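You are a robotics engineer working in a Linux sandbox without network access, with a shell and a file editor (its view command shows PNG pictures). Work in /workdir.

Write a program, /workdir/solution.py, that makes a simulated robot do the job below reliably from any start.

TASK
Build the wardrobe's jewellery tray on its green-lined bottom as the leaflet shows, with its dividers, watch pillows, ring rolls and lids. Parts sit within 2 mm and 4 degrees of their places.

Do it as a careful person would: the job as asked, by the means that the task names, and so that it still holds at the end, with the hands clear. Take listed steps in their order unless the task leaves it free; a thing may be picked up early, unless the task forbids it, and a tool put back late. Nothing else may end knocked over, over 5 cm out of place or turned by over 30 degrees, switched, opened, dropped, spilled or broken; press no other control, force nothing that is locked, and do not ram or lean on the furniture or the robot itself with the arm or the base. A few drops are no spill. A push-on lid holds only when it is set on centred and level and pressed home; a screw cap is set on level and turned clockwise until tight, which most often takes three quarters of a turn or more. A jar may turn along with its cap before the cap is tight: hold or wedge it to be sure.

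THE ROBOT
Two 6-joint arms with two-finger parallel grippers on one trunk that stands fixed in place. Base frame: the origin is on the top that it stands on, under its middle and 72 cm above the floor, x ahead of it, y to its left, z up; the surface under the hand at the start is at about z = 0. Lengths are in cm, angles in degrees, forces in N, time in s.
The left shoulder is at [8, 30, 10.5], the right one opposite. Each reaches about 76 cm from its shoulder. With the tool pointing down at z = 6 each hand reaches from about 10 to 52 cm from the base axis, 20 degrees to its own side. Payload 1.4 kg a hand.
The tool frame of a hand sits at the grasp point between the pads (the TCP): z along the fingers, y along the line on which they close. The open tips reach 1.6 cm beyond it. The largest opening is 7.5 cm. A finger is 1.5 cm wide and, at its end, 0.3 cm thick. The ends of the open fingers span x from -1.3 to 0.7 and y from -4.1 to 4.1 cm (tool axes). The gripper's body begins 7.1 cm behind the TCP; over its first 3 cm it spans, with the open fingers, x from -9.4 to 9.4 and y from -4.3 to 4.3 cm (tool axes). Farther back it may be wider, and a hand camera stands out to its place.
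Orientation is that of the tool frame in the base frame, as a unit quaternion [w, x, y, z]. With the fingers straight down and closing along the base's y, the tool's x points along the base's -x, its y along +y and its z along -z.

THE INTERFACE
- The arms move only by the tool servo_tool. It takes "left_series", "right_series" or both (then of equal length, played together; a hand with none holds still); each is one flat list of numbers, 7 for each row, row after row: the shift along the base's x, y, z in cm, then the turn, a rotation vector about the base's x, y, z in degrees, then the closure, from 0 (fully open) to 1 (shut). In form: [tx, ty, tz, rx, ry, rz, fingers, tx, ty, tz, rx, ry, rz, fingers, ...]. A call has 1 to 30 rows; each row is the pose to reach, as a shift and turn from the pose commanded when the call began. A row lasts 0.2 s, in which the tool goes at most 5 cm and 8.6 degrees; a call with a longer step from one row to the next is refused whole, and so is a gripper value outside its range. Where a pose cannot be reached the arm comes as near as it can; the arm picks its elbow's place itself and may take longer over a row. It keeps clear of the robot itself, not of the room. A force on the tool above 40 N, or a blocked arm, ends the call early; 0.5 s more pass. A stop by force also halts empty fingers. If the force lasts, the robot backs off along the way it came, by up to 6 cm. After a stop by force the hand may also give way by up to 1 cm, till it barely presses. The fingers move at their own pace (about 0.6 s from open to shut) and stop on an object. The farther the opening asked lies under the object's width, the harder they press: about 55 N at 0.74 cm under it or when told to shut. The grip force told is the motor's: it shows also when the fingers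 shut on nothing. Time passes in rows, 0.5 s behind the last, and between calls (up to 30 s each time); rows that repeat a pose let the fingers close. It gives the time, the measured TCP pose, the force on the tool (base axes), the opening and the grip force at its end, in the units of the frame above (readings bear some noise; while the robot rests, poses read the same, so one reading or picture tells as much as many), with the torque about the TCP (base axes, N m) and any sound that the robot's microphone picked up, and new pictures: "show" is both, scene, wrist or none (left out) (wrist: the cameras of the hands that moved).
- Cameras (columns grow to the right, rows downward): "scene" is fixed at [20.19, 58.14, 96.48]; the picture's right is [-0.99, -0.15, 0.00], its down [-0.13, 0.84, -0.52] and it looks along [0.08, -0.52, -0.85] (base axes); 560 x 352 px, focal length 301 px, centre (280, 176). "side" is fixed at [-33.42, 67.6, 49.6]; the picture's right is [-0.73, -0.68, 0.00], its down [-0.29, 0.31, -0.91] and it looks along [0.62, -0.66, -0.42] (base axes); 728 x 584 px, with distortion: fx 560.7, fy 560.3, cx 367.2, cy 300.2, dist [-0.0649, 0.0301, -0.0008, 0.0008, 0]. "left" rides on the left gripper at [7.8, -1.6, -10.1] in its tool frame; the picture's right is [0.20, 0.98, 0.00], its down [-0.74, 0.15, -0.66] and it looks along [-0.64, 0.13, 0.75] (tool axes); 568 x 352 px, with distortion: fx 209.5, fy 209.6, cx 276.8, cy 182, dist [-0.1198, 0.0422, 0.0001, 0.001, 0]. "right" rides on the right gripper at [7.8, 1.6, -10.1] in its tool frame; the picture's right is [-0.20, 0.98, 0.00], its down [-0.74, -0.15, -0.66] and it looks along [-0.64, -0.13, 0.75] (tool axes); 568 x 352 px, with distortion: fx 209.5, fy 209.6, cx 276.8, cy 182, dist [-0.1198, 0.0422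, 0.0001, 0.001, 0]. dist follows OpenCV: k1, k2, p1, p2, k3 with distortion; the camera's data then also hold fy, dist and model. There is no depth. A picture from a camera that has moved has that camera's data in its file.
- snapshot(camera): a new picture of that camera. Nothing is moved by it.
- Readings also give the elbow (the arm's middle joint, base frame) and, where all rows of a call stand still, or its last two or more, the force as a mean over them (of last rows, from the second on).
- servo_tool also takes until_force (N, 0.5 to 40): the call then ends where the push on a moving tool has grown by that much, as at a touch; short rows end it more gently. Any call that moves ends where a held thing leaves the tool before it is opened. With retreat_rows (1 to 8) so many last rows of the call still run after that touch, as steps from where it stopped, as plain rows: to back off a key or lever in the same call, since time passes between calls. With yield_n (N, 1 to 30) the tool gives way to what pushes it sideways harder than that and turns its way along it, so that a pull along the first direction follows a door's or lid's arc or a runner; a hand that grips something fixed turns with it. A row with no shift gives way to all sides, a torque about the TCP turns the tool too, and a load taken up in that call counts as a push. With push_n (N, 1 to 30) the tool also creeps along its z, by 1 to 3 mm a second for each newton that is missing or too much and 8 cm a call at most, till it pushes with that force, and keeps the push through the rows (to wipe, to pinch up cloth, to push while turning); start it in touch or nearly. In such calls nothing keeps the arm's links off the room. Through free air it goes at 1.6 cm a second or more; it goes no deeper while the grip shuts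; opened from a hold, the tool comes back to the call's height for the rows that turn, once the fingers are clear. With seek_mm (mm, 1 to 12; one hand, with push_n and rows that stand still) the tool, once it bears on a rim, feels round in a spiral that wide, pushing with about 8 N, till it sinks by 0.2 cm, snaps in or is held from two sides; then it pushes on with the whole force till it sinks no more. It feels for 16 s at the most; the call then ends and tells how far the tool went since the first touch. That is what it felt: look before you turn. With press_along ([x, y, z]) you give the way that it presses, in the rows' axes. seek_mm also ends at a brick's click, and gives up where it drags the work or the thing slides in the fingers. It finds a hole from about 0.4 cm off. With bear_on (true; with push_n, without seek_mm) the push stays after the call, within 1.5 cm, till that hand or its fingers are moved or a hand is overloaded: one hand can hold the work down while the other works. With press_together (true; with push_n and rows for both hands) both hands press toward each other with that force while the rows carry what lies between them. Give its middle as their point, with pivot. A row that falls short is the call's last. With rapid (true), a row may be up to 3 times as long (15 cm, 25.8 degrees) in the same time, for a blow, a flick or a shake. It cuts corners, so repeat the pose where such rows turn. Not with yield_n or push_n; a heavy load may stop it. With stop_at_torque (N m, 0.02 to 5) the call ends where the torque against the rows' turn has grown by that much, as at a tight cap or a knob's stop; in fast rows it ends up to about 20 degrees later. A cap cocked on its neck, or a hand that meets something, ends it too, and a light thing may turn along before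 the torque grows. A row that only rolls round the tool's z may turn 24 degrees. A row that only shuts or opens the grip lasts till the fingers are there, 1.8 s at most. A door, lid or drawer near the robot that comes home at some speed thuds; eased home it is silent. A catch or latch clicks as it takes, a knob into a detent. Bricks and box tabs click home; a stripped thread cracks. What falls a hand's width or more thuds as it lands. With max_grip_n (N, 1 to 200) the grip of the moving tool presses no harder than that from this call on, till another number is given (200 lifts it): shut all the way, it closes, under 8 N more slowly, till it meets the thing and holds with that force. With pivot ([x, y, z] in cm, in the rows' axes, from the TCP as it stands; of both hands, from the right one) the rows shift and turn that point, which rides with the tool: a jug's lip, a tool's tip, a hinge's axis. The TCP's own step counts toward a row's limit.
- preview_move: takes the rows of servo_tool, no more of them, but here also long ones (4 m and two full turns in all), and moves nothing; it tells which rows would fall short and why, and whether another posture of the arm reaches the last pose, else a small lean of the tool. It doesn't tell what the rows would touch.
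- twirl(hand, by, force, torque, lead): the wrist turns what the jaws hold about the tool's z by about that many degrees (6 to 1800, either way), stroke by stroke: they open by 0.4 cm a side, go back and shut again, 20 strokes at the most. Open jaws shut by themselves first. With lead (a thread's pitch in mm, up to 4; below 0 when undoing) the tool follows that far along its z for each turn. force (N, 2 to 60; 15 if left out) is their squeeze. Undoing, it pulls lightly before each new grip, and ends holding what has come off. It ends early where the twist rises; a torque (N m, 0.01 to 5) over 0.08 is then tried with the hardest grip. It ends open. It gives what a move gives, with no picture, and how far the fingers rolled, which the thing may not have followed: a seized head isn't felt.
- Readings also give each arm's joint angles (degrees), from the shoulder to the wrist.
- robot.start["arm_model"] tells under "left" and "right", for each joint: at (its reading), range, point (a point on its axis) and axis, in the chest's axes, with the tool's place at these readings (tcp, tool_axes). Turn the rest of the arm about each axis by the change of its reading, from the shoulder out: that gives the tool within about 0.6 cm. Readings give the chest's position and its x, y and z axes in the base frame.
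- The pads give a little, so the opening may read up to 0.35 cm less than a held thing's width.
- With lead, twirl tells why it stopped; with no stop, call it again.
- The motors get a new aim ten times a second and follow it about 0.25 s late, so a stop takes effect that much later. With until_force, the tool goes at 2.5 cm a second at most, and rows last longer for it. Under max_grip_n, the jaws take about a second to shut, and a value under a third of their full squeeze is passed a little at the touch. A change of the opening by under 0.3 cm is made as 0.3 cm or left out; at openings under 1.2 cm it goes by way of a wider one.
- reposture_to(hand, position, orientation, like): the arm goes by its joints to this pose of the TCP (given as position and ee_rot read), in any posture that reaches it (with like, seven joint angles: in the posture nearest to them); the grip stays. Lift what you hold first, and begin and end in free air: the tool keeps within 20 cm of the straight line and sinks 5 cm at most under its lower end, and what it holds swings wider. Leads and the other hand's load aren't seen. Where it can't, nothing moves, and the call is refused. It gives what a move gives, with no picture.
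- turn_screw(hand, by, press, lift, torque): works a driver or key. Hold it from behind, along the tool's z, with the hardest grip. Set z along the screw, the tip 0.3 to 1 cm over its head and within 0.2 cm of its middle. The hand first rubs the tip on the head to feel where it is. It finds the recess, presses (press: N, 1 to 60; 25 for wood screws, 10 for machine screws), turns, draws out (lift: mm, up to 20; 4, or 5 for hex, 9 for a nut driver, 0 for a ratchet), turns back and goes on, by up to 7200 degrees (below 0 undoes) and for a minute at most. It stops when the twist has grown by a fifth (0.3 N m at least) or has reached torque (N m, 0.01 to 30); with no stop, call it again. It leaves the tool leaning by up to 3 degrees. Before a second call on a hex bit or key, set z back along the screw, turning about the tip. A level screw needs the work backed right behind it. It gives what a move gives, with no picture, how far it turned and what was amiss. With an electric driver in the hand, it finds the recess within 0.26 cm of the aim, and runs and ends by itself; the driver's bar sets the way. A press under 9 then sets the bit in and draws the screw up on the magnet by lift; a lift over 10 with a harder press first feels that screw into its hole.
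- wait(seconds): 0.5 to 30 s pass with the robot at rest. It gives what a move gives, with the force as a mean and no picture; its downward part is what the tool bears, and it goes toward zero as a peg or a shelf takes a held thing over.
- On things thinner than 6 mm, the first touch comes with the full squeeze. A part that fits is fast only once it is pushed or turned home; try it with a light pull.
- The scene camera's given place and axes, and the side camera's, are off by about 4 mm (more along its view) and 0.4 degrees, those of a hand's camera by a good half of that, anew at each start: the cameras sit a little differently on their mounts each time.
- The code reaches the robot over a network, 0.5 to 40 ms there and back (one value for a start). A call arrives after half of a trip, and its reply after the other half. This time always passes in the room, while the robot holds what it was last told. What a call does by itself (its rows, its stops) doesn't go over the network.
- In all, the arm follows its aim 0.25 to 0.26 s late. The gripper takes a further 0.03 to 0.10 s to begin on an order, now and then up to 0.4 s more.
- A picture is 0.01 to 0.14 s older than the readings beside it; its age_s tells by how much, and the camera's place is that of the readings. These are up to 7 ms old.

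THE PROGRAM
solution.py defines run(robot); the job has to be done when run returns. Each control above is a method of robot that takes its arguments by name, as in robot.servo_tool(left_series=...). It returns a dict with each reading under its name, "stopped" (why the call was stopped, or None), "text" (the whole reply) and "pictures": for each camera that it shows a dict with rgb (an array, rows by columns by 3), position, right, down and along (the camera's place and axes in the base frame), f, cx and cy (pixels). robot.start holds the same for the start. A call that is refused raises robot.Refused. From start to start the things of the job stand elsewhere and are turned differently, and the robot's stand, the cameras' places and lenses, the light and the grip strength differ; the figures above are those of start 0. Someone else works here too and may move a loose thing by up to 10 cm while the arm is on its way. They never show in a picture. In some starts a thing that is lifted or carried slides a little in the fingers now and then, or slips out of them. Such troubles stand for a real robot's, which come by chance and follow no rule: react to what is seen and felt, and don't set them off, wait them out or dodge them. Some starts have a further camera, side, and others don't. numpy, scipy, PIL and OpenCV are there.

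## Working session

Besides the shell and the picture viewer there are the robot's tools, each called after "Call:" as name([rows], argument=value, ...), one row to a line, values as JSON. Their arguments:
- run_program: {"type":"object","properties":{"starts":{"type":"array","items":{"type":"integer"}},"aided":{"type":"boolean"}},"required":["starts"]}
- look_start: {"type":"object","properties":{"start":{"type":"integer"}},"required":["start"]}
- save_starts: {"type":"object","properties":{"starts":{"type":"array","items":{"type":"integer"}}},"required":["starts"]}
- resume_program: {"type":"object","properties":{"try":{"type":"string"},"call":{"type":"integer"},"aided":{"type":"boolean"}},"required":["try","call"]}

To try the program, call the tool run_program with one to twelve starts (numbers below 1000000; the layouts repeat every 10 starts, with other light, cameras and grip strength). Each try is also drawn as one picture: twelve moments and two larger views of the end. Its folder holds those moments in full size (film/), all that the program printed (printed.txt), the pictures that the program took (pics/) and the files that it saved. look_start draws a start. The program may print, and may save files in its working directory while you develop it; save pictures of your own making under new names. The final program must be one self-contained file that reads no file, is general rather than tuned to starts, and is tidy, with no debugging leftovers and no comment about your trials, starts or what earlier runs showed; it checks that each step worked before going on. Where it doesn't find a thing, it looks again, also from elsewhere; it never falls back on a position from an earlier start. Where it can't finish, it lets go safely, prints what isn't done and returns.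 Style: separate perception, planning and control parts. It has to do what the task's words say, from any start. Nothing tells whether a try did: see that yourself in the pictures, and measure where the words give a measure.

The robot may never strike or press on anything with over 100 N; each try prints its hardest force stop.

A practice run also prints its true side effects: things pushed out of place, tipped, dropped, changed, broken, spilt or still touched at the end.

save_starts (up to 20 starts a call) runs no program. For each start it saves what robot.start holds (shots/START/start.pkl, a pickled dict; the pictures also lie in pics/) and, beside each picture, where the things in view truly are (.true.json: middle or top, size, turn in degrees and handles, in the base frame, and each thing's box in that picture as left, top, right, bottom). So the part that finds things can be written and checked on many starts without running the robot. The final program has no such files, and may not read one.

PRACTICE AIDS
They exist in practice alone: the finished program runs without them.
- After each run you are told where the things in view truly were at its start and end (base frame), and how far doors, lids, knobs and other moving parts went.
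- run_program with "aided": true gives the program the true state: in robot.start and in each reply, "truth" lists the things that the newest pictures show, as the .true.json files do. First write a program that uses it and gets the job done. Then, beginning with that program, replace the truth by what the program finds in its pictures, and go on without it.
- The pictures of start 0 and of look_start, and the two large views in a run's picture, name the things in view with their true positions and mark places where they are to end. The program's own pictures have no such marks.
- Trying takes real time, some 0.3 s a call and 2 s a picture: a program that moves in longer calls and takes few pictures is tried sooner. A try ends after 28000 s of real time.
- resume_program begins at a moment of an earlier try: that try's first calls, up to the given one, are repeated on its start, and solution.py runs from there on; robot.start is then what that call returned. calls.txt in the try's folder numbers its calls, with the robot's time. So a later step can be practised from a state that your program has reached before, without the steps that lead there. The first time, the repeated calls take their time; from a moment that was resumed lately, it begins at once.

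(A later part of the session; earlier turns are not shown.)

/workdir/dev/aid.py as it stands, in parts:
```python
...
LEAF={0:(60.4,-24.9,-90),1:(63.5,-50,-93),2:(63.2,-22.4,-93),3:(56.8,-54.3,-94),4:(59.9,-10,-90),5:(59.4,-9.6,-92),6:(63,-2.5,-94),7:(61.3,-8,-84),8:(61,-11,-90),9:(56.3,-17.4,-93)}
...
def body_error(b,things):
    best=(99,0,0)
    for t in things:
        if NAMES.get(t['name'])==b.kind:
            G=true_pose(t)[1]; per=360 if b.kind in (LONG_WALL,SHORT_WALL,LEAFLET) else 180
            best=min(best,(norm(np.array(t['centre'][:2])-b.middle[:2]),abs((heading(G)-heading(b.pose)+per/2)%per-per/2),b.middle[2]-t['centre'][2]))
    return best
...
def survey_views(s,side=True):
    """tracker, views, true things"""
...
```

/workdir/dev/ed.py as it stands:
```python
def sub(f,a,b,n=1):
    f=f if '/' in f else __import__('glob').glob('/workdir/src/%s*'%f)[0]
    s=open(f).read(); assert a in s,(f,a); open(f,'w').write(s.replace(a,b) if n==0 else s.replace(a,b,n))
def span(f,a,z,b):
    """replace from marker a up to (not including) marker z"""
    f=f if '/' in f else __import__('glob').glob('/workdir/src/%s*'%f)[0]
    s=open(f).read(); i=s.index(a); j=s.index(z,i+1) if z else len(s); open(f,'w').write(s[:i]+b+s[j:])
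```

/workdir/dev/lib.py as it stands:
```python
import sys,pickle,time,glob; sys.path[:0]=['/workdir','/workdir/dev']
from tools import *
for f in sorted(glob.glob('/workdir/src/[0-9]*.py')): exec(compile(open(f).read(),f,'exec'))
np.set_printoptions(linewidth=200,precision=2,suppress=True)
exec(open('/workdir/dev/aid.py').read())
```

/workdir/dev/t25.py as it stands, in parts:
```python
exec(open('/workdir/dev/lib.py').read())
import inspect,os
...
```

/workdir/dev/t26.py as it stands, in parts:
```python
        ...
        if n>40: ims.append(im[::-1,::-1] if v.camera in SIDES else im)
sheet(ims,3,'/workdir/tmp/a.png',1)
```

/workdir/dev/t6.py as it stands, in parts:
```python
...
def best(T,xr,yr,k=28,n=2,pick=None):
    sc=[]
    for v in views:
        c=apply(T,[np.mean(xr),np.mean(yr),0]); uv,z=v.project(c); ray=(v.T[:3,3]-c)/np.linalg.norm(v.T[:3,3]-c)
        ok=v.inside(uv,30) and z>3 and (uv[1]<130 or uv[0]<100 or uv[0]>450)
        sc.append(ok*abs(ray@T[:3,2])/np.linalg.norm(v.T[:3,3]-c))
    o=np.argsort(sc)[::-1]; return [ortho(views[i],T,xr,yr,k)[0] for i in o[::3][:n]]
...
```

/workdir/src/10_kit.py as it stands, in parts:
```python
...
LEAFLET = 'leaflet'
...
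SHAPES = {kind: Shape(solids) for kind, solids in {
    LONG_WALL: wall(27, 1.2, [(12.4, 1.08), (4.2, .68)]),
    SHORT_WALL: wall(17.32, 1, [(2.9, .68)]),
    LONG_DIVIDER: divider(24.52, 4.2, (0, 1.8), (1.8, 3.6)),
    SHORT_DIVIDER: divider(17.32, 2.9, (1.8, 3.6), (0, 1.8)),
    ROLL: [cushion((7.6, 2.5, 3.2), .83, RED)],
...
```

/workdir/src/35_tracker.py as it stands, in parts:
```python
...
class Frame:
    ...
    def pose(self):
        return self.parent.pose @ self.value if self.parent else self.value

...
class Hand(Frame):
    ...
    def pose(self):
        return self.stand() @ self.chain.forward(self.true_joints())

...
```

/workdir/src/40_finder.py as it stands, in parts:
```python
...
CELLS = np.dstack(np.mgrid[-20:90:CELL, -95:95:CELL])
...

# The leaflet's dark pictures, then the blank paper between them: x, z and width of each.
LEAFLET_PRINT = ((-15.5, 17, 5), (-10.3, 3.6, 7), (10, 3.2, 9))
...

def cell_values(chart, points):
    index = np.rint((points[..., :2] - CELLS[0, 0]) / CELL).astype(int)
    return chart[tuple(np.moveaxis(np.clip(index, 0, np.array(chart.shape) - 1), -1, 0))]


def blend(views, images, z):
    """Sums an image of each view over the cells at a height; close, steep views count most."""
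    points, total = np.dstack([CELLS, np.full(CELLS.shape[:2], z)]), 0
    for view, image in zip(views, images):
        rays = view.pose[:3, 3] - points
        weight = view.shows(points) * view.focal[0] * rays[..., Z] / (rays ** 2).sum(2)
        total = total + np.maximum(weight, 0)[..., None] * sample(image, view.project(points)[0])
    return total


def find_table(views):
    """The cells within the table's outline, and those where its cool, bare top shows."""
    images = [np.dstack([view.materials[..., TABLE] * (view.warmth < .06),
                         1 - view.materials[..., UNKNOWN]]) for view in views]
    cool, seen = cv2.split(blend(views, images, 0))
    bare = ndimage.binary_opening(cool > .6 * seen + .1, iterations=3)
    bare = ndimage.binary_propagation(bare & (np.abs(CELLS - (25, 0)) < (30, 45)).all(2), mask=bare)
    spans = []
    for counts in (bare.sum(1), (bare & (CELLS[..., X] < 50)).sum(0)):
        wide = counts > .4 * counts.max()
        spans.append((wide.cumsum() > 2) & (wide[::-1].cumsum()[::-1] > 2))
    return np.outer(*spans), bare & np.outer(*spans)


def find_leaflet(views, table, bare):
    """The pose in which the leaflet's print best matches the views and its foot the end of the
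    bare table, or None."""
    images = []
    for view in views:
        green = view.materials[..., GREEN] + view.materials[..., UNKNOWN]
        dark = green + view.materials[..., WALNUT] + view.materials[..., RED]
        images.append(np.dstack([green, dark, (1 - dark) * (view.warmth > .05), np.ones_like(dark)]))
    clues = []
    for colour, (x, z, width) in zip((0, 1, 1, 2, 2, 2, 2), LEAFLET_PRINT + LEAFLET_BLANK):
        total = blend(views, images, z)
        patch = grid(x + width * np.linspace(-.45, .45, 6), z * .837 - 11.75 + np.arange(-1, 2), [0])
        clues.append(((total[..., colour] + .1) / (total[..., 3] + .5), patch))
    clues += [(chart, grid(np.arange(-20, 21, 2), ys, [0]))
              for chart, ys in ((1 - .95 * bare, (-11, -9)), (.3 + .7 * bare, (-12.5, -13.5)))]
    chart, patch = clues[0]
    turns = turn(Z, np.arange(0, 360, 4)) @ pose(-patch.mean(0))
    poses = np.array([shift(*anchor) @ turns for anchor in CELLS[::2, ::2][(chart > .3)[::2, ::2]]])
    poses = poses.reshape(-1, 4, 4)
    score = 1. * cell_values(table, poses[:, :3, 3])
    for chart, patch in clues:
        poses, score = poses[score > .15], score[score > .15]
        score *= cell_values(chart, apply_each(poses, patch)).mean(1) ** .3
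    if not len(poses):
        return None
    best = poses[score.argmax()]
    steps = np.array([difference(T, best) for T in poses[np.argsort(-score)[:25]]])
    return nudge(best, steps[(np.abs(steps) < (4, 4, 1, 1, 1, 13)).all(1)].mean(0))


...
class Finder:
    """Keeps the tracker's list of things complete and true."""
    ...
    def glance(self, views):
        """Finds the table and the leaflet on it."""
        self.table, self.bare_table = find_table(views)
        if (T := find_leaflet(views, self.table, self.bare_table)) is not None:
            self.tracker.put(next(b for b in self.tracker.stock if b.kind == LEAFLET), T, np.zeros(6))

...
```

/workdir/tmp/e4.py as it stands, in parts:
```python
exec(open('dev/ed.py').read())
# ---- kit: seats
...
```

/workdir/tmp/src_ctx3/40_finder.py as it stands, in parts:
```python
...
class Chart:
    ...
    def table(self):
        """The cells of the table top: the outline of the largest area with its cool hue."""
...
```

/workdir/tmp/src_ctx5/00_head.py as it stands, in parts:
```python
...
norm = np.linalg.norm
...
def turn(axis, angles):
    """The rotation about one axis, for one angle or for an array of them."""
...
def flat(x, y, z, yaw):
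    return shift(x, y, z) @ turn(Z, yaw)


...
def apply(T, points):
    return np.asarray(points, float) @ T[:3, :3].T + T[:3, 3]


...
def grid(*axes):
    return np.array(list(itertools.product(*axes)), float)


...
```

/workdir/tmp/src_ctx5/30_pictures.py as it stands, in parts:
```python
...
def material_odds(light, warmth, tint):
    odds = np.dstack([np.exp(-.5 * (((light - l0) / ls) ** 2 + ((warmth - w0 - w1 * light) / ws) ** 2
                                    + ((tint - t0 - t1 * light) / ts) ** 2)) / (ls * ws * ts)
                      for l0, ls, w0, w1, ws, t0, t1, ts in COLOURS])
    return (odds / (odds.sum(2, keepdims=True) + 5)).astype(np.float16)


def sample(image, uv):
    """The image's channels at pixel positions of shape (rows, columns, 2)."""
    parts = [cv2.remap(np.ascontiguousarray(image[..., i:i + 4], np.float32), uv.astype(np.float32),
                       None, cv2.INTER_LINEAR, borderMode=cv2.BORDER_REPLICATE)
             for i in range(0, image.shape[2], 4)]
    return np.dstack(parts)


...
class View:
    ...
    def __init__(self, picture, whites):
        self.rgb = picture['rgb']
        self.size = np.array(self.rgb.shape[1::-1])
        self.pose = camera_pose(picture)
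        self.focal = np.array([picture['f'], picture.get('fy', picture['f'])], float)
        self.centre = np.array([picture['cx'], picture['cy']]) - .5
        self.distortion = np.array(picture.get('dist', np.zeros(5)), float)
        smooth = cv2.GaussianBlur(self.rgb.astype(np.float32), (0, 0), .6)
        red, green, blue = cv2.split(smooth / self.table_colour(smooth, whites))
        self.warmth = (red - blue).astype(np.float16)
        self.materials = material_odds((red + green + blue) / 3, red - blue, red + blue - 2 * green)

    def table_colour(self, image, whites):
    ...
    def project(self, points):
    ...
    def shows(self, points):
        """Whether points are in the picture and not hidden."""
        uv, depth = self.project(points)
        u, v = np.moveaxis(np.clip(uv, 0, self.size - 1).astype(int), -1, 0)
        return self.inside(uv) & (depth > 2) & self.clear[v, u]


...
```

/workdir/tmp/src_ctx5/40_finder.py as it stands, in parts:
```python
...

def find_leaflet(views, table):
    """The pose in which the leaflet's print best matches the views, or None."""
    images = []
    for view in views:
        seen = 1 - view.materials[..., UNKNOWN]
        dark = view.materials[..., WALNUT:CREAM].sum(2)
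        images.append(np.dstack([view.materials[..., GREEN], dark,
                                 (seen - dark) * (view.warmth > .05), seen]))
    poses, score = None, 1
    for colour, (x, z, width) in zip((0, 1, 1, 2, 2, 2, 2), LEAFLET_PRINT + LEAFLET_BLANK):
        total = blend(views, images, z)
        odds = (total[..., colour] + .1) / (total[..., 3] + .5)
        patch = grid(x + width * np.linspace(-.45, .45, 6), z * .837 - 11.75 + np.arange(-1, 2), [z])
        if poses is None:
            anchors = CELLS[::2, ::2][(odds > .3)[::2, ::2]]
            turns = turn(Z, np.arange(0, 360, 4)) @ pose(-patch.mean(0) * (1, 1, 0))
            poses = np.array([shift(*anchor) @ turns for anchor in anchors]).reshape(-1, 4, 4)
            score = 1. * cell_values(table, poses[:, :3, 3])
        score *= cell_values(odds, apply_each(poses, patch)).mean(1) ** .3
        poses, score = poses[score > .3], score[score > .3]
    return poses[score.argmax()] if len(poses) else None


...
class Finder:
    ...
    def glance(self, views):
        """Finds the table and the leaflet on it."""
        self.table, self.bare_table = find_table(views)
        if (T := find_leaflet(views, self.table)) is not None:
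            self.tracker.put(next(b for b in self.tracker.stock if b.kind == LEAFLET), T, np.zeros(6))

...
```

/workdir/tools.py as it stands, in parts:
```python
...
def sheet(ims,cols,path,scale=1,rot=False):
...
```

```bash
cd /workdir; for s in 60 61 62 63 65; do echo == $s; grep -E "TROUBLE|CRASH|REPLY|FOUND|AGAIN|END|UNDONE|sift" runs/016_start$s/log.txt | cut -c1-330; done
```

```text
== 60
[24|14|49]   sift 14 lho0.66/709 sho0.65/478
[24|14|49] FOUND lwa(27,35,3.1) lwa(23,34,3.1) swa(28,-24,3.2) swa(28,-29,3.2) ldi(36,36,2.7) ldi(31,35,2.7) sdi(28,-38,2.7) sdi(28,-33,2.7) rro(35,-52,1.6) rro(29,-54,1.6) wpi(53,7,1.8) wpi(56,31,1.9) lli(42,-46,1.3) lli(43,-24,1.4) bbo(25,-2,1.2) lho(29,35,1.1) sho(28,-31,1.2) lle(60,-25,11.8)
[246|103|622]   push_home 0 4.41 4.30 AGAIN
[298|123|749] TROUBLE a ring roll does not sit in its place
[314|128|789]   sift 5 rro0.39/56 rro0.23/45
[314|128|789] FOUND rro(25,-0,2.8) wpi(53,7,1.9) wpi(56,31,1.9) lli(42,-46,1.4) lli(43,-24,1.3) bbo(25,-2,1.2) lho(29,35,1.1) sho(28,-31,1.2) lle(60,-25,11.8)
[400|161|978] TROUBLE a watch pillow does not sit in its place
[412|166|997]   sift 5 rro0.32/71 rro0.24/41 lli0.65/50
[412|166|997] FOUND lli(42,-46,1.4) lli(27,-7,5.7) bbo(25,-2,1.2) lho(29,35,1.2) sho(28,-31,1.1) lle(60,-25,11.8)
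[435|175|1052] TROUBLE a ring roll does not sit in its place
[450|180|1087]   sift 5 rro0.30/12 rro0.32/40
[450|180|1087] FOUND lli(23,4,5.7) bbo(25,-2,1.2) lho(29,35,1.2) sho(28,-31,1.1) lle(60,-25,11.8)
[452|180|1093] UNDONE
[452|180|1093] END 1537s
== 61
[23|13|56]   sift 13
[23|13|56] FOUND lwa(25,20,3.1) lwa(12,5,2.2) swa(31,-43,3.2) swa(31,-39,3.1) ldi(38,18,2.7) ldi(34,19,2.7) sdi(30,-52,2.7) sdi(30,-48,2.7) rro(13,-59,1.6) rro(12,-48,1.6) wpi(57,8,1.9) wpi(59,19,1.9) lli(45,-41,1.3) lli(25,-69,1.3) bbo(33,-9,1.2) lho(31,19,1.0) sho(30,-45,1.1) lle(63,-53,11.8)
[31|16|103] REPLY stopped in row 9 (right hand): the held thing left the tool; the commanded pose is now the measured one |
[31|16|103] TROUBLE the right arm was stopped: stopped in row 9 (right hand): the held thing left the tool; the commanded pose is now the measured one
[46|21|135]   sift 5 LOST:lwa0.85/514 lho0.67/244
[46|21|135]   sift 5 lho0.69/242
[46|21|135] FOUND lwa(25,20,3.1) lwa(12,4,2.3) swa(31,-43,3.2) swa(31,-39,3.1) ldi(38,18,2.7) ldi(34,19,2.7) sdi(30,-52,2.7) sdi(30,-48,2.7) rro(13,-59,1.6) rro(12,-48,1.6) wpi(57,8,1.9) wpi(59,19,1.9) lli(45,-41,1.3) lli(25,-69,1.3) bbo(33,-9,1.2) lho(31,19,1.0) sho(30,-45,1.1) lle(63,-53,11.8)
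[186|77|484]   push_home 0 4.50 4.14 AGAIN
[188|78|491]   push_home 1 4.49 4.23 AGAIN
[284|114|729] TROUBLE a long wall does not sit in its place
[296|119|746]   sift 5
[296|119|746] FOUND sdi(37,-9,2.9) rro(13,-59,1.6) rro(12,-48,1.6) wpi(57,8,1.9) wpi(59,19,1.9) lli(45,-41,1.4) lli(25,-69,1.4) bbo(32,-9,1.2) lho(31,19,1.1) sho(30,-45,1.1) lle(63,-53,11.8)
[342|137|854] TROUBLE a ring roll does not sit in its place
[354|142|875]   sift 5 ldi0.69/419 sdi0.55/225 rro0.41/66 rro0.55/23
[354|142|875] FOUND rro(32,-8,2.8) wpi(57,8,1.9) wpi(59,19,1.8) lli(45,-41,1.4) lli(25,-69,1.4) bbo(32,-9,1.1) lho(31,19,1.1) sho(30,-45,1.1) lle(63,-53,11.8)
[379|152|929] TROUBLE a ring roll does not sit in its place
[394|157|961]   sift 5 ldi0.67/233 sdi0.66/184 rro0.42/17 rro0.69/30
[394|157|961] FOUND wpi(24,-10,3.0) wpi(59,19,1.8) lli(45,-41,1.4) lli(25,-69,1.4) bbo(32,-9,1.1) lho(31,19,1.1) sho(30,-45,1.1) lle(63,-53,11.8)
[417|165|1021] REPLY None | right hand out of reach, approached as far as the arm can: row 15 (row 15: the arm would meet the other arm; short by 0.6 cm and 1.0 degrees)
[417|165|1021] TROUBLE the right arm was stopped: out of reach
[420|165|1024] REPLY None | right hand out of reach, approached as far as the arm can: row 2 (row 2: the arm would meet the other arm; short by 0.7 cm and 1.0 degrees)
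[420|165|1024] TROUBLE the right arm was stopped: out of reach
[423|165|1028] REPLY None | right hand out of reach, approached as far as the arm can: row 2 (row 2: the arm would meet the other arm; short by 0.6 cm and 1.0 degrees)
[423|165|1028] TROUBLE the right arm was stopped: out of reach
[425|165|1037] UNDONE watch pillow lid lid
[425|165|1037] END 1409s
== 62
[24|14|51]   sift 14
[24|14|51] FOUND lwa(32,50,3.2) lwa(15,46,2.3) swa(26,-7,3.2) swa(26,-12,3.1) ldi(41,50,2.7) ldi(36,50,2.7) sdi(26,-21,2.7) sdi(26,-16,2.7) rro(12,10,1.6) rro(21,-30,1.6) wpi(48,33,1.9) wpi(63,34,1.9) lli(55,21,1.4) lli(57,10,1.3) bbo(32,13,1.2) lho(34,50,1.1) sho(26,-14,1.1) lle(63,-22,11.8)
[263|105|682] TROUBLE the ring roll is not where it was
[276|110|709]   sift 5 LOST:rro0.98/124
[276|110|709]   sift 5
[276|110|709] FOUND rro(10,15,1.6) rro(21,-30,1.6) wpi(48,33,1.9) wpi(63,34,1.9) lli(55,21,1.4) lli(57,10,1.3) bbo(32,13,1.2) lho(34,50,1.1) sho(26,-14,1.1) lle(63,-22,11.8)
[342|136|872]   lower 0 3.01 AGAIN
[348|139|886]   lower 1 3.01 AGAIN
[354|142|900]   lower 2 2.81 AGAIN
[380|152|956] REPLY None | left hand out of reach, approached as far as the arm can: row 2 (row 2: the arm would meet the robot's body; short by 1.1 cm and 3.0 degrees)
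[380|152|956] TROUBLE the left arm was stopped: out of reach
[393|157|986]   sift 5 sdi0.64/49 rro0.44/18 LOST:rro0.06/27
[393|157|986]   sift 5 rro0.44/7
[393|157|986] FOUND rro(33,13,5.0) wpi(18,51,23.1)~ lli(55,21,1.3) lli(57,10,1.4) bbo(32,13,1.2) lho(34,50,1.1) sho(26,-14,1.1) lle(63,-22,11.8)
[396|158|1005] REPLY None | left hand out of reach, approached as far as the arm can: row 2 (row 2: the arm would meet the robot's body; short by 1.2 cm and 3.0 degrees)
[396|158|1005] TROUBLE the left arm was stopped: out of reach
[400|158|1010] REPLY None | left hand out of reach, approached as far as the arm can: row 1 (row 1: joint 4 at its end (1 is at the shoulder); short by 1.3 cm and 3.0 degrees)
[400|158|1010] TROUBLE the left arm was stopped: out of reach
[413|163|1036]   sift 5 ldi0.68/143
[413|163|1036] FOUND rro(33,13,5.0) wpi(18,51,23.4)~ lli(55,21,1.3) lli(57,10,1.3) bbo(32,13,1.2) lho(34,50,1.1) sho(26,-14,1.1) lle(63,-22,11.8)
[416|164|1046] REPLY None | left hand out of reach, approached as far as the arm can: row 2 (row 2: the arm would meet the robot's body; short by 1.2 cm and 3.0 degrees)
[416|164|1046] TROUBLE the left arm was stopped: out of reach
[420|164|1052] REPLY None | left hand out of reach, approached as far as the arm can: row 1 (row 1: joint 4 at its end (1 is at the shoulder); short by 1.5 cm and 4.0 degrees)
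[420|164|1052] TROUBLE the left arm was stopped: out of reach
[425|165|1057] REPLY None | left hand out of reach, approached as far as the arm can: row 2 (row 2: the arm would meet the robot's body; short by 1.0 cm and 3.0 degrees)
[425|165|1057] TROUBLE the left arm was stopped: out of reach
[427|165|1063] UNDONE ring roll watch pillow lid lid
[427|165|1063] END 1541s
== 63
[23|13|56]   sift 13
[23|13|56] FOUND lwa(15,10,3.2) lwa(55,10,2.3) swa(23,-50,3.1) swa(22,-45,3.1) ldi(24,8,2.8) ldi(19,9,2.8) sdi(24,-54,2.7) sdi(24,-58,2.7) rro(3,-48,1.6) rro(24,-71,1.6) wpi(41,14,1.9) wpi(4,-11,1.9) lli(48,-25,1.3) lli(38,-46,1.4) bbo(29,-23,1.2) lho(17,9,1.2) sho(23,-52,1.1) lle(56,-55,11.8)
[93|41|246]   push_home 0 0.88 0.72 AGAIN
[327|132|797] TROUBLE the watch pillow is not where it was
[339|137|816]   sift 5 rro0.49/54 LOST:wpi0.96/124
[339|137|816]   sift 5 rro0.54/64
[339|137|816] FOUND wpi(41,14,2.0) wpi(-1,-13,1.9) lli(48,-25,1.4) lli(38,-46,1.4) bbo(29,-23,1.2) lho(17,9,1.3) sho(23,-52,1.1) lle(56,-55,11.8)
[350|141|853] TROUBLE there is no clear way for the right arm
[358|143|873] TROUBLE there is no clear way for the right arm
[369|146|900] TROUBLE there is no clear way for the right arm
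[384|151|932]   sift 5
[384|151|932] FOUND wpi(41,14,2.0) wpi(17,-51,22.6)~ lli(48,-25,1.4) lli(38,-46,1.4) bbo(29,-23,1.2) lho(17,9,1.3) sho(23,-52,1.1) lle(56,-55,11.8)
[495|194|1164] TROUBLE a short divider does not sit in its place
[511|199|1201]   sift 5 rro0.48/51
[511|199|1201] FOUND lli(23,-23,5.7) bbo(29,-23,1.2) lho(17,9,1.2) sho(23,-52,1.1) lle(56,-55,11.8)
[513|199|1206] UNDONE
[513|199|1206] END 1646s
== 65
[19|12|39]   sift 12 LOST:sdi0.02/350
[19|12|39]   sift 12 LOST:sdi0.06/377 LOST:sdi0.02/313 LOST:wpi0.07/179
[19|12|39]   sift 12 LOST:swa0.07/286 LOST:swa0.25/327 LOST:sdi0.01/321 LOST:sdi0.02/313 LOST:wpi0.11/160
[29|16|94]   sift 12 LOST:swa0.07/286 LOST:swa0.25/327 LOST:sdi0.01/321 LOST:sdi0.02/313 LOST:wpi0.21/144 lho0.69/413
[29|16|94]   sift 12 LOST:swa0.07/286 LOST:swa0.25/327 LOST:sdi0.01/321 LOST:sdi0.02/313 LOST:wpi0.22/163
[29|16|94]   sift 12 LOST:swa0.07/286 LOST:swa0.25/327 LOST:sdi0.09/313 LOST:sdi0.02/313 LOST:wpi0.14/161
[29|16|94] FOUND lwa(22,54,3.1) lwa(6,53,2.3) LOST:swa(46,-1,2.2) LOST:swa(37,-2,2.3) ldi(36,55,2.7) ldi(31,55,2.7) LOST:sdi(44,-1,1.8) LOST:sdi(20,-1,1.8) LOST:rro(16,16,1.6) LOST:rro(0,0,1.6) wpi(56,55,1.9) LOST:wpi(67,7,1.9) lli(54,26,1.3) LOST:lli(0,0,1.3) LOST:bbo(0,0,0.9) lho(29,55,1.1) LOST:sho(0,0,1.1) lle(36,26,11.8)
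[29|16|94] TROUBLE a bottom is missing
[42|21|147]   sift 5 LOST:swa0.07/286 LOST:swa0.25/327 LOST:sdi0.09/313 LOST:sdi0.02/313 LOST:wpi0.14/161 lho0.64/151
[42|21|147]   sift 5 LOST:swa0.07/286 LOST:swa0.25/327 LOST:sdi0.09/313 LOST:sdi0.02/313 LOST:wpi0.14/161 LOST:lli0.24/51 lho0.68/144
[42|21|147]   sift 5 LOST:swa0.07/286 LOST:swa0.25/327 LOST:sdi0.09/313 LOST:sdi0.02/313 LOST:wpi0.14/161 LOST:lli0.38/51 lho0.69/150
[42|21|147]   sift 5 LOST:swa0.07/286 LOST:swa0.25/327 LOST:sdi0.09/313 LOST:sdi0.02/313 LOST:wpi0.14/161 lli0.43/48 lho0.70/153
[51|25|199]   sift 9 LOST:swa0.07/286 LOST:swa0.25/327 LOST:sdi0.09/313 LOST:sdi0.02/313 LOST:wpi0.14/161 LOST:lli0.07/98
[51|25|199]   sift 9 LOST:swa0.07/286 LOST:swa0.25/327 LOST:sdi0.09/313 LOST:sdi0.02/313 LOST:wpi0.16/54 LOST:lli0.25/78 LOST:sho0.02/220
[51|25|199]   sift 9 LOST:swa0.07/286 LOST:swa0.25/327 LOST:sdi0.09/313 LOST:sdi0.02/313 LOST:wpi0.03/40 LOST:lli0.31/81 LOST:sho0.05/234
[51|25|199]   sift 9 LOST:swa0.07/286 LOST:swa0.25/327 LOST:sdi0.09/313 LOST:sdi0.02/313 LOST:wpi0.05/52 LOST:lli0.31/81 LOST:sho0.06/280
[51|25|199] FOUND lwa(22,54,3.2) lwa(6,53,2.2) LOST:swa(46,-1,2.2) LOST:swa(37,-2,2.3) ldi(36,55,2.7) ldi(31,55,2.7) LOST:sdi(44,-1,1.8) LOST:sdi(20,-1,1.8) rro(16,16,4.7)~ LOST:rro(0,0,1.6) wpi(56,55,1.8) LOST:wpi(56,7,3.3) lli(54,26,1.2) LOST:lli(51,2,3.1)~ LOST:bbo(0,0,0.9) lho(29,55,1.1) LOST:sho(62,2,1.0) lle(36,26,11.8)
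[51|25|199] TROUBLE a bottom is missing
[59|27|245] TROUBLE there is no clear way for the left arm
[62|27|250] TROUBLE there is no clear way for the left arm
[69|29|264] TROUBLE there is no clear way for the left arm
[82|34|292]   sift 5 LOST:swa0.07/286 LOST:swa0.25/327 LOST:sdi0.09/313 LOST:sdi0.02/313 rro0.61/49 LOST:wpi0.05/52 LOST:lli0.31/81 LOST:sho0.06/280
[82|34|292]   sift 5 LOST:swa0.07/286 LOST:swa0.25/327 LOST:sdi0.09/313 LOST:sdi0.02/313 LOST:wpi0.05/52 LOST:lli0.31/81 LOST:sho0.06/280
[91|38|326]   sift 9 LOST:swa0.07/286 LOST:swa0.25/327 LOST:sdi0.09/313 LOST:sdi0.02/313 LOST:wpi0.05/52 LOST:lli0.31/81 LOST:sho0.06/280
[91|38|326]   sift 9 LOST:swa0.07/286 LOST:swa0.25/327 LOST:sdi0.09/313 LOST:sdi0.02/313 LOST:wpi0.50/42 LOST:lli0.20/83 LOST:sho0.06/280
[91|38|326]   sift 9 LOST:swa0.07/286 LOST:swa0.25/327 LOST:sdi0.09/313 LOST:sdi0.02/313 wpi0.45/41 LOST:lli0.19/97 LOST:sho0.06/280
[91|38|326]   sift 9 LOST:swa0.07/286 LOST:swa0.25/327 LOST:sdi0.09/313 LOST:sdi0.02/313 wpi0.52/41 LOST:lli0.24/94 LOST:sho0.06/280
[91|38|326] FOUND lwa(22,54,3.2) lwa(6,53,2.3) LOST:swa(46,-1,2.2) LOST:swa(37,-2,2.3) ldi(36,55,2.7) ldi(31,55,2.7) LOST:sdi(44,-1,1.8) LOST:sdi(20,-1,1.8) rro(16,15,3.7)~ LOST:rro(0,0,1.6) wpi(56,55,1.9) wpi(59,3,2.5)~ lli(54,26,1.3) LOST:lli(51,3,3.8)~ LOST:bbo(0,0,0.9) lho(29,55,1.1) LOST:sho(62,2,1.0) lle(36,26,11.8)
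[91|38|326] TROUBLE a bottom is missing
[95|38|366] UNDONE long wall long wall short wall short wall long divider long divider short divider short divider ring roll ring roll watch pillow watch pillow lid lid
[95|38|366] END 677s
```

```bash
cd /workdir; cat > dev/t27.py <<'E'
exec(open('/workdir/dev/lib.py').read())
ims=[]
for s in map(int,sys.argv[1:]):
    tr,views,things=survey_views(s,1)
    x,y,a=LEAF[s%10]; T=flat(x,y,0,a)
    zs,xs=np.mgrid[27:-3:-.15,-24:24:.15]
    P=apply(T,np.dstack([xs,zs*.837-11.75,zs]))
    sc=[]
    for v in views:
        ok=v.shows(P); d=norm(v.pose[:3,3]-P,axis=2)
        sc.append((ok*(v.focal[0]/d)).mean())
    for i in list(np.argsort(sc)[::-1][:3])+[[k for k,v in enumerate(views) if v.camera=='scene'][-1]]:
        v=views[i]; im=(sample(v.rgb,v.project(P)[0])*v.shows(P)[...,None]).astype(np.uint8); im=np.ascontiguousarray(im)
        cv2.putText(im,'%d %s %d'%(s,v.camera,i),(5,14),0,.5,(255,0,255),1); ims.append(im)
sheet(ims,4,'/workdir/tmp/a.png',1)
E
python dev/t27.py 50 53 54 55 58; cat tools.py | head -60
```

```text
import pickle, json, numpy as np, cv2
def load(s): return pickle.load(open(f'/workdir/shots/{s}/start.pkl','rb'))
def truth(s):
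    out={}
    import glob
    seen=[]
    for f in sorted(glob.glob(f'/workdir/shots/{s}/pics/*.true.json')):
        for t in json.load(open(f))['things']:
            key=(t['name'],tuple(t['centre']))
            if key not in out: out[key]=t
    return list(out.values())
def save(path,rgb,scale=1,interp=cv2.INTER_CUBIC):
    if scale!=1: rgb=cv2.resize(rgb,None,fx=scale,fy=scale,interpolation=interp)
    cv2.imwrite(path,rgb[...,::-1] if rgb.ndim==3 else rgb)
def sheet(ims,cols,path,scale=1,rot=False):
    ims=[i[::-1,::-1] if rot else i for i in ims]
    ims=[cv2.resize(i,None,fx=scale,fy=scale,interpolation=cv2.INTER_CUBIC if scale>1 else cv2.INTER_AREA) if scale!=1 else i for i in ims]
    h=max(i.shape[0] for i in ims); w=max(i.shape[1] for i in ims)
    rows=(len(ims)+cols-1)//cols
    S=np.zeros((rows*h,cols*w,3),np.uint8)
    for k,i in enumerate(ims):
        S[k//cols*h:k//cols*h+i.shape[0],k%cols*w:k%cols*w+i.shape[1]]=i
        cv2.putText(S,str(k),(k%cols*w+3,k//cols*h+14),0,.5,(255,255,0),1)
    save(path,S)
```

View /workdir/tmp/a.png

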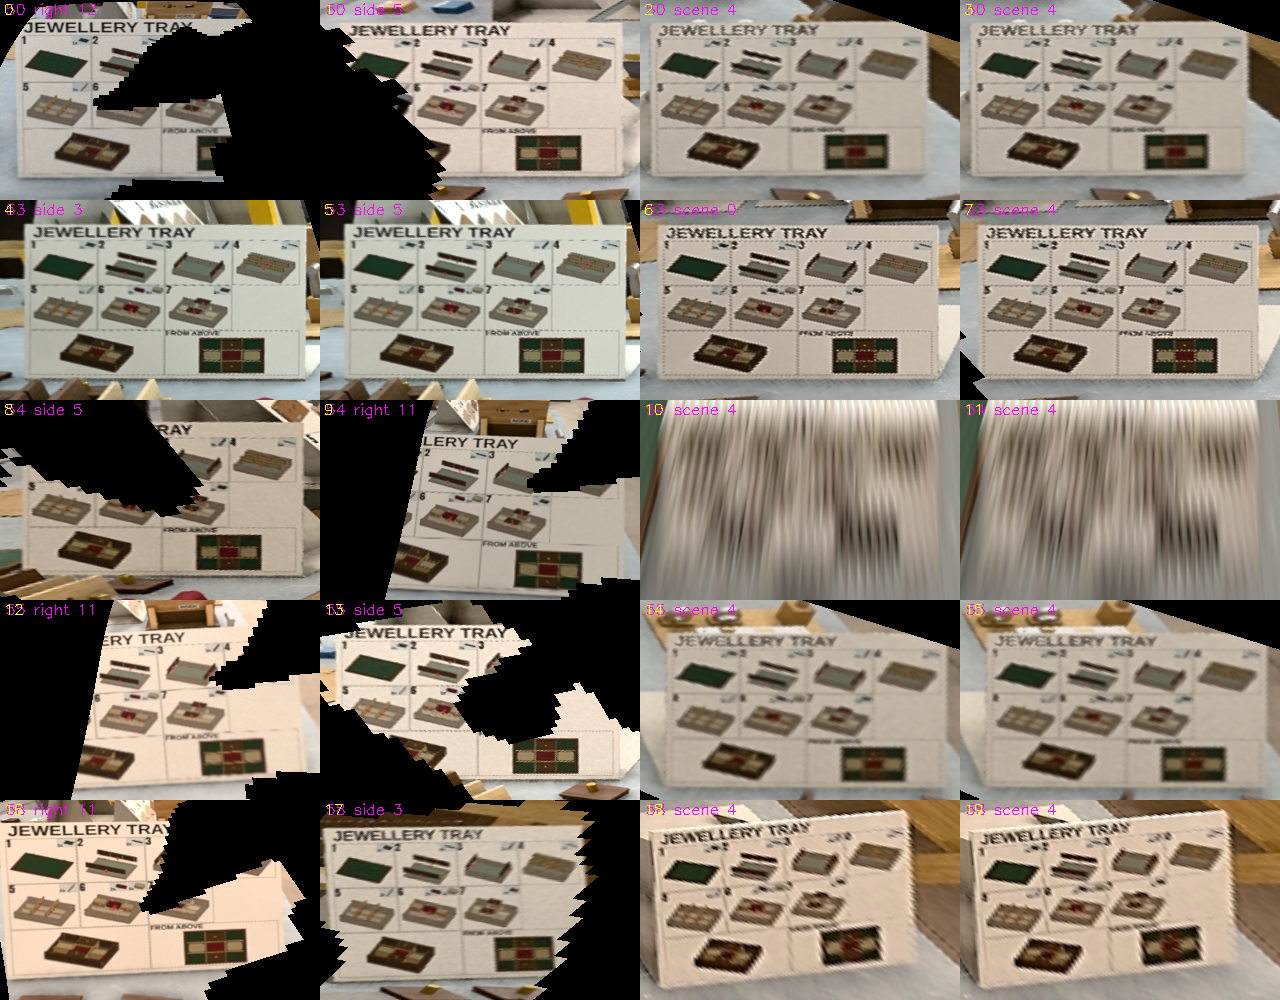

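```bash
cd /workdir; cat > dev/t28.py <<'E'
exec(open('/workdir/dev/lib.py').read())
tr,views,things=survey_views(53,1)
x,y,a=LEAF[3]; T=flat(x,y,0,a); v=views[3]
zs,xs=np.mgrid[23.6:0:-.1,-21:21:.1]
P=apply(T,np.dstack([xs,zs*.837-11.75,zs]))
im=sample(v.rgb,v.project(P)[0]).mean(2); im/=np.percentile(im,80)
t=cv2.resize(cv2.GaussianBlur(im,(0,0),4),(20,10),interpolation=cv2.INTER_AREA)
for r in np.rint(9*np.clip((1-t)/(1-t.min()),0,1)).astype(int): print("'"+''.join(map(str,r))+"',")
E
python dev/t28.py
```

```text
'43333233223210000000',
'31112211112100110001',
'35875136531544215542',
'32464134521345112441',
'22222212322121200000',
'24665256642565300000',
'22343223422334100000',
'11137653111127666300',
'11278977111127887400',
'22223452212126666311',
```

```bash
cd /workdir; cat > tmp/e.py <<'E'
exec(open('dev/ed.py').read())
span('40',"# The leaflet's dark pictures","def cell_values","""# How dark the leaflet's print is, from 0 to 9, in rows from its top.
LEAFLET_PRINT = '''
    43333233223210000000  31112211112100110001  35875136531544215542  32464134521345112441
    22222212322121200000  24665256642565300000  22343223422334100000  11137653111127666300
    11278977111127887400  22223452212126666311'''.split()


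""")
span('40',"def blend(","def find_table","""def blend(views, images, z=0, normal=(0, 0, 1)):
    \"\"\"Sums an image of each view over the cells at a height; close views along a normal count
    most.\"\"\"
    points, total = np.dstack([CELLS, np.full(CELLS.shape[:2], z)]), 0
    for view, image in zip(views, images):
        rays = view.pose[:3, 3] - points
        weight = view.shows(points) * view.focal[0] * (rays @ normal) / (rays ** 2).sum(2)
        total = total + np.maximum(weight, 0)[..., None] * sample(image, view.project(points)[0])
    return total


""")
sub('40',"blend(views, images, 0))","blend(views, images))")
span('40',"def find_leaflet","@cache","""def find_leaflet(views, table):
    \"\"\"The pose, facing the robot, in which the leaflet's print best matches the views, or None.\"\"\"
    ink = np.array([list(row) for row in LEAFLET_PRINT], float)
    ink = (ink - ink.mean()) / ink.std() / ink.size
    width, depth, height = SHAPES[LEAFLET].size
    images = [np.dstack([np.minimum(view.light, 1), np.ones_like(view.light)]) for view in views]
    cells, yaws = CELLS[::2, ::2][table[::2, ::2]], np.arange(-135, -44, 3)
    sums = np.zeros((3, len(yaws), len(cells)))
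    for row, z in zip(ink, height * (1 - (np.arange(len(ink)) + .5) / len(ink))):
        light, seen = cv2.split(cv2.GaussianBlur(blend(views, images, z, (-.77, 0, .64)), (0, 0), 1.5))
        chart = (light + .15) / (seen + .2)
        spots = grid(width * ((np.arange(len(row)) + .5) / len(row) - .5), [.837 * z - depth / 2], [0])
        for index, yaw in enumerate(yaws):
            values = cell_values(chart, cells[:, None] + apply(turn(Z, yaw), spots)[:, :2])
            sums[:, index] += values @ row, values.sum(1) / ink.size, (values ** 2).sum(1) / ink.size
    score = -sums[0] / np.sqrt(sums[2] - sums[1] ** 2 + .003)
    index, cell = np.unravel_index(score.argmax(), score.shape)
    return flat(*cells[cell], 0, yaws[index]) if score.max() > .45 else None


""")
sub('40',"find_leaflet(views, self.table, self.bare_table)","find_leaflet(views, self.table)")
sub('30',"""        self.warmth = (red - blue).astype(np.float16)
        self.materials = material_odds((red + green + blue) / 3, red - blue, red + blue - 2 * green)
""","""        light, warmth = (red + green + blue) / 3, red - blue
        self.light, self.warmth = light.astype(np.float16), warmth.astype(np.float16)
        self.materials = material_odds(light, warmth, red + blue - 2 * green)
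""")
E
python tmp/e.py; cat > dev/t25.py <<'E'
exec(open('/workdir/dev/lib.py').read())
import inspect,os
src=open('/workdir/src/40_finder.py').read(); src=src[src.index('def find_leaflet'):src.index('@cache')]
exec(src.replace("    return flat(","    best=flat(*cells[cell],0,yaws[index]); far=norm(cells-cells[cell],axis=1)>9; print('  best %.2f/%.2f'%(score.max(),score[:,far].max()),'(%.1f,%d,z%.1f)'%body_error(SimpleNamespace(kind=LEAFLET,pose=best,middle=best[:3,3]),things),end='')\n    return flat("))
for s in map(int,sys.argv[1:]):
    tr,views,things=survey_views(s,0); t0=time.time()
    F=Finder(tr); print(s,end=' '); F.glance([v for v in views if v.camera=='scene' or v is views[1] or v is views[2]]); F.glance(views); print(' %.1fs'%(time.time()-t0),flush=True)
E
(python dev/t25.py 40 41 42 43 44 45 46 47 48 49 > tmp/o1 2>&1 &  python dev/t25.py 50 51 52 53 54 55 56 57 58 59 > tmp/o2 2>&1; wait); cat tmp/o1 tmp/o2
```

```text
40   best 0.86/0.52 (1.0,0,z-11.8)  best 0.86/0.50 (1.1,0,z-11.8) 6.9s
41   best 0.88/0.45 (0.5,0,z-11.8)  best 0.88/0.44 (0.5,0,z-11.8) 6.5s
42   best 0.66/0.39 (1.3,0,z-11.8)  best 0.77/0.46 (1.3,3,z-11.8) 5.7s
43   best 0.86/0.44 (0.9,1,z-11.8)  best 0.87/0.49 (0.9,1,z-11.8) 6.7s
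44   best 0.81/0.43 (2.2,0,z-11.8)  best 0.77/0.48 (1.3,0,z-11.8) 6.5s
45   best 0.82/0.48 (1.6,2,z-11.8)  best 0.79/0.46 (1.6,2,z-11.8) 6.4s
46   best 0.79/0.46 (0.5,1,z-11.8)  best 0.83/0.44 (0.5,2,z-11.8) 6.5s
47   best 0.86/0.44 (0.3,0,z-11.8)  best 0.87/0.45 (0.3,0,z-11.8) 6.7s
48   best 0.45/0.34 (5.0,15,z-11.8)  best 0.83/0.42 (2.2,6,z-11.8) 6.5s
49   best 0.72/0.47 (1.4,6,z-11.8)  best 0.80/0.42 (0.5,3,z-11.8) 6.6s
50   best 0.84/0.42 (2.0,3,z-11.8)  best 0.84/0.45 (1.8,0,z-11.8) 6.0s
51   best 0.66/0.47 (0.5,0,z-11.8)  best 0.70/0.44 (1.1,0,z-11.8) 6.3s
52   best 0.86/0.48 (1.3,0,z-11.8)  best 0.86/0.48 (1.3,0,z-11.8) 6.3s
53   best 0.84/0.43 (1.3,1,z-11.8)  best 0.86/0.42 (0.9,2,z-11.8) 6.4s
54   best 0.60/0.47 (2.2,12,z-11.8)  best 0.70/0.41 (2.1,9,z-11.8) 6.7s
55   best 0.82/0.50 (1.5,1,z-11.8)  best 0.81/0.46 (1.5,2,z-11.8) 6.7s
56   best 0.79/0.49 (1.5,1,z-11.8)  best 0.82/0.49 (0.5,2,z-11.8) 6.9s
57   best 0.62/0.41 (0.7,0,z-11.8)  best 0.79/0.45 (0.3,0,z-11.8) 6.4s
58   best 0.81/0.52 (2.0,3,z-11.8)  best 0.86/0.45 (2.2,3,z-11.8) 6.5s
59   best 0.71/0.47 (1.4,0,z-11.8)  best 0.78/0.45 (1.4,3,z-11.8) 6.6s
```

```bash
cd /workdir; sed -i 's/score.max() > .45 else/score.max() > .5 else/' src/40_finder.py; grep -n "" runs/016_start61/log.txt | awk -F: '$1>0' | sed -n '/\[394|/,$p' | cut -c1-260 | head -50; echo; sed -n '/\[326|/,/\[400|/p' runs/016_start62/log.txt | cut -c1-260 | head -90
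```

```text
358:[394|157|961]   sift 5 ldi0.67/233 sdi0.66/184 rro0.42/17 rro0.69/30
359:[394|157|961] FOUND wpi(24,-10,3.0) wpi(59,19,1.8) lli(45,-41,1.4) lli(25,-69,1.4) bbo(32,-9,1.1) lho(31,19,1.1) sho(30,-45,1.1) lle(63,-53,11.8)
360:[394|157|961] CHECKPOINT 1349s
361:[394|157|961] TAKE watch pillow left 59.30 19.11 1.84 stand tilt 16 at 0.00 0.43 3.34
362:[397|158|971]   view left wpi  72/0.96,29/0.94 moved 0.17 0.4 T(-0.0 0.2 0.1 tilt 0) |
363:[398|158|976]     lead 15  dq 0.12 0.01 0.36 -0.02 0.16 0.20 q 16 46 57 60 89 -81 F -2 1 -2 w 6.96
364:[399|159|976]   view left wpi  80/0.94,33/0.91 moved 0.02 0.1 T(-0.0 0.2 0.1 tilt 0) |
365:[400|159|979]     lead 12  dq 0.05 -0.61 -0.37 0.25 0.12 0.11 q 16 48 57 57 89 -81 F -3 0 1 w 6.96
366:[401|160|979]   view left wpi  81/0.93,33/0.94 moved 0.02 0.1 T(-0.0 0.2 0.1 tilt 0) |
367:[402|160|982]     lead 9  dq 0.06 -0.01 0.49 -0.72 0.02 0.15 q 16 49 58 56 89 -81 F 0 0 0 w 6.96
368:[403|161|982]   view left wpi  82/0.95,33/0.96 moved 0.01 0.1 T(-0.0 0.2 0.1 tilt 0) |
369:[404|161|985]   gripped 5.38
370:[405|161|988]     lead 10  dq 0.13 -0.56 0.01 0.02 0.02 -0.00 q 16 51 36 75 89 -81 F 1 0 0 w 5.38
371:[406|162|988]   view left wpi H 64/0.24,31/0.22 64/0.24,31/0.22 63/0.50,31/0.53 moved 0.99 1.8 T(-0.5 0.7 0.8 tilt 0) |
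372:[406|162|988] CHECKPOINT 1372s
373:[406|162|988] STAND 5.98 11.08 0.00 134.83
374:[408|163|994]   view left wpi H 63/0.53,31/0.57 64/0.52,32/0.58 64/0.53,32/0.59 moved 0.02 0.3 T(-0.3 0.0 0.8 tilt 14) | bbo0.3
375:[409|163|999]     lead 14  dq -0.19 0.10 0.00 0.03 -0.17 -0.13 q 83 -7 128 60 86 40 F 0 -1 0 w 5.38
376:[410|164|999]   view left wpi H 62/0.52,31/0.56 62/0.51,31/0.56 64/0.55,32/0.59 moved 0.03 0.3 T(-0.3 -0.0 0.8 tilt 14) |
377:[411|164|1003]     lead 8 T dq -0.03 -0.19 -0.02 0.06 0.02 0.01 q 83 -6 130 57 87 40 F 0 0 0 w 5.38
378:[413|164|1006]     lead 6  dq -0.17 0.49 0.55 -0.31 0.10 -0.04 q 83 -8 123 66 87 40 F 0 1 -1 w 7.37
379:[414|165|1006]   view left wpi  73/0.92,31/0.91 moved 0.71 0.3 T(0.1 0.1 0.0 tilt 0) | bbo0.4
380:[414|165|1006] CHECKPOINT 1392s
381:[414|165|1006] TAKE watch pillow right 5.29 10.80 1.88 fit tilt 9 at 0.00 0.00 3.40
382:[417|165|1021] REPLY None | right hand out of reach, approached as far as the arm can: row 15 (row 15: the arm would meet the other arm; short by 0.6 cm and 1.0 degrees)
383:[417|165|1021] TROUBLE the right arm was stopped: out of reach
384:[417|165|1021] CHECKPOINT 1400s
385:[417|165|1021] RECOVER
386:[420|165|1024] REPLY None | right hand out of reach, approached as far as the arm can: row 2 (row 2: the arm would meet the other arm; short by 0.7 cm and 1.0 degrees)
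387:[420|165|1024] TROUBLE the right arm was stopped: out of reach
388:[423|165|1028] REPLY None | right hand out of reach, approached as far as the arm can: row 2 (row 2: the arm would meet the other arm; short by 0.6 cm and 1.0 degrees)
389:[423|165|1028] TROUBLE the right arm was stopped: out of reach
390:[425|165|1037] UNDONE watch pillow lid lid
391:[425|165|1037] END 1409s
```

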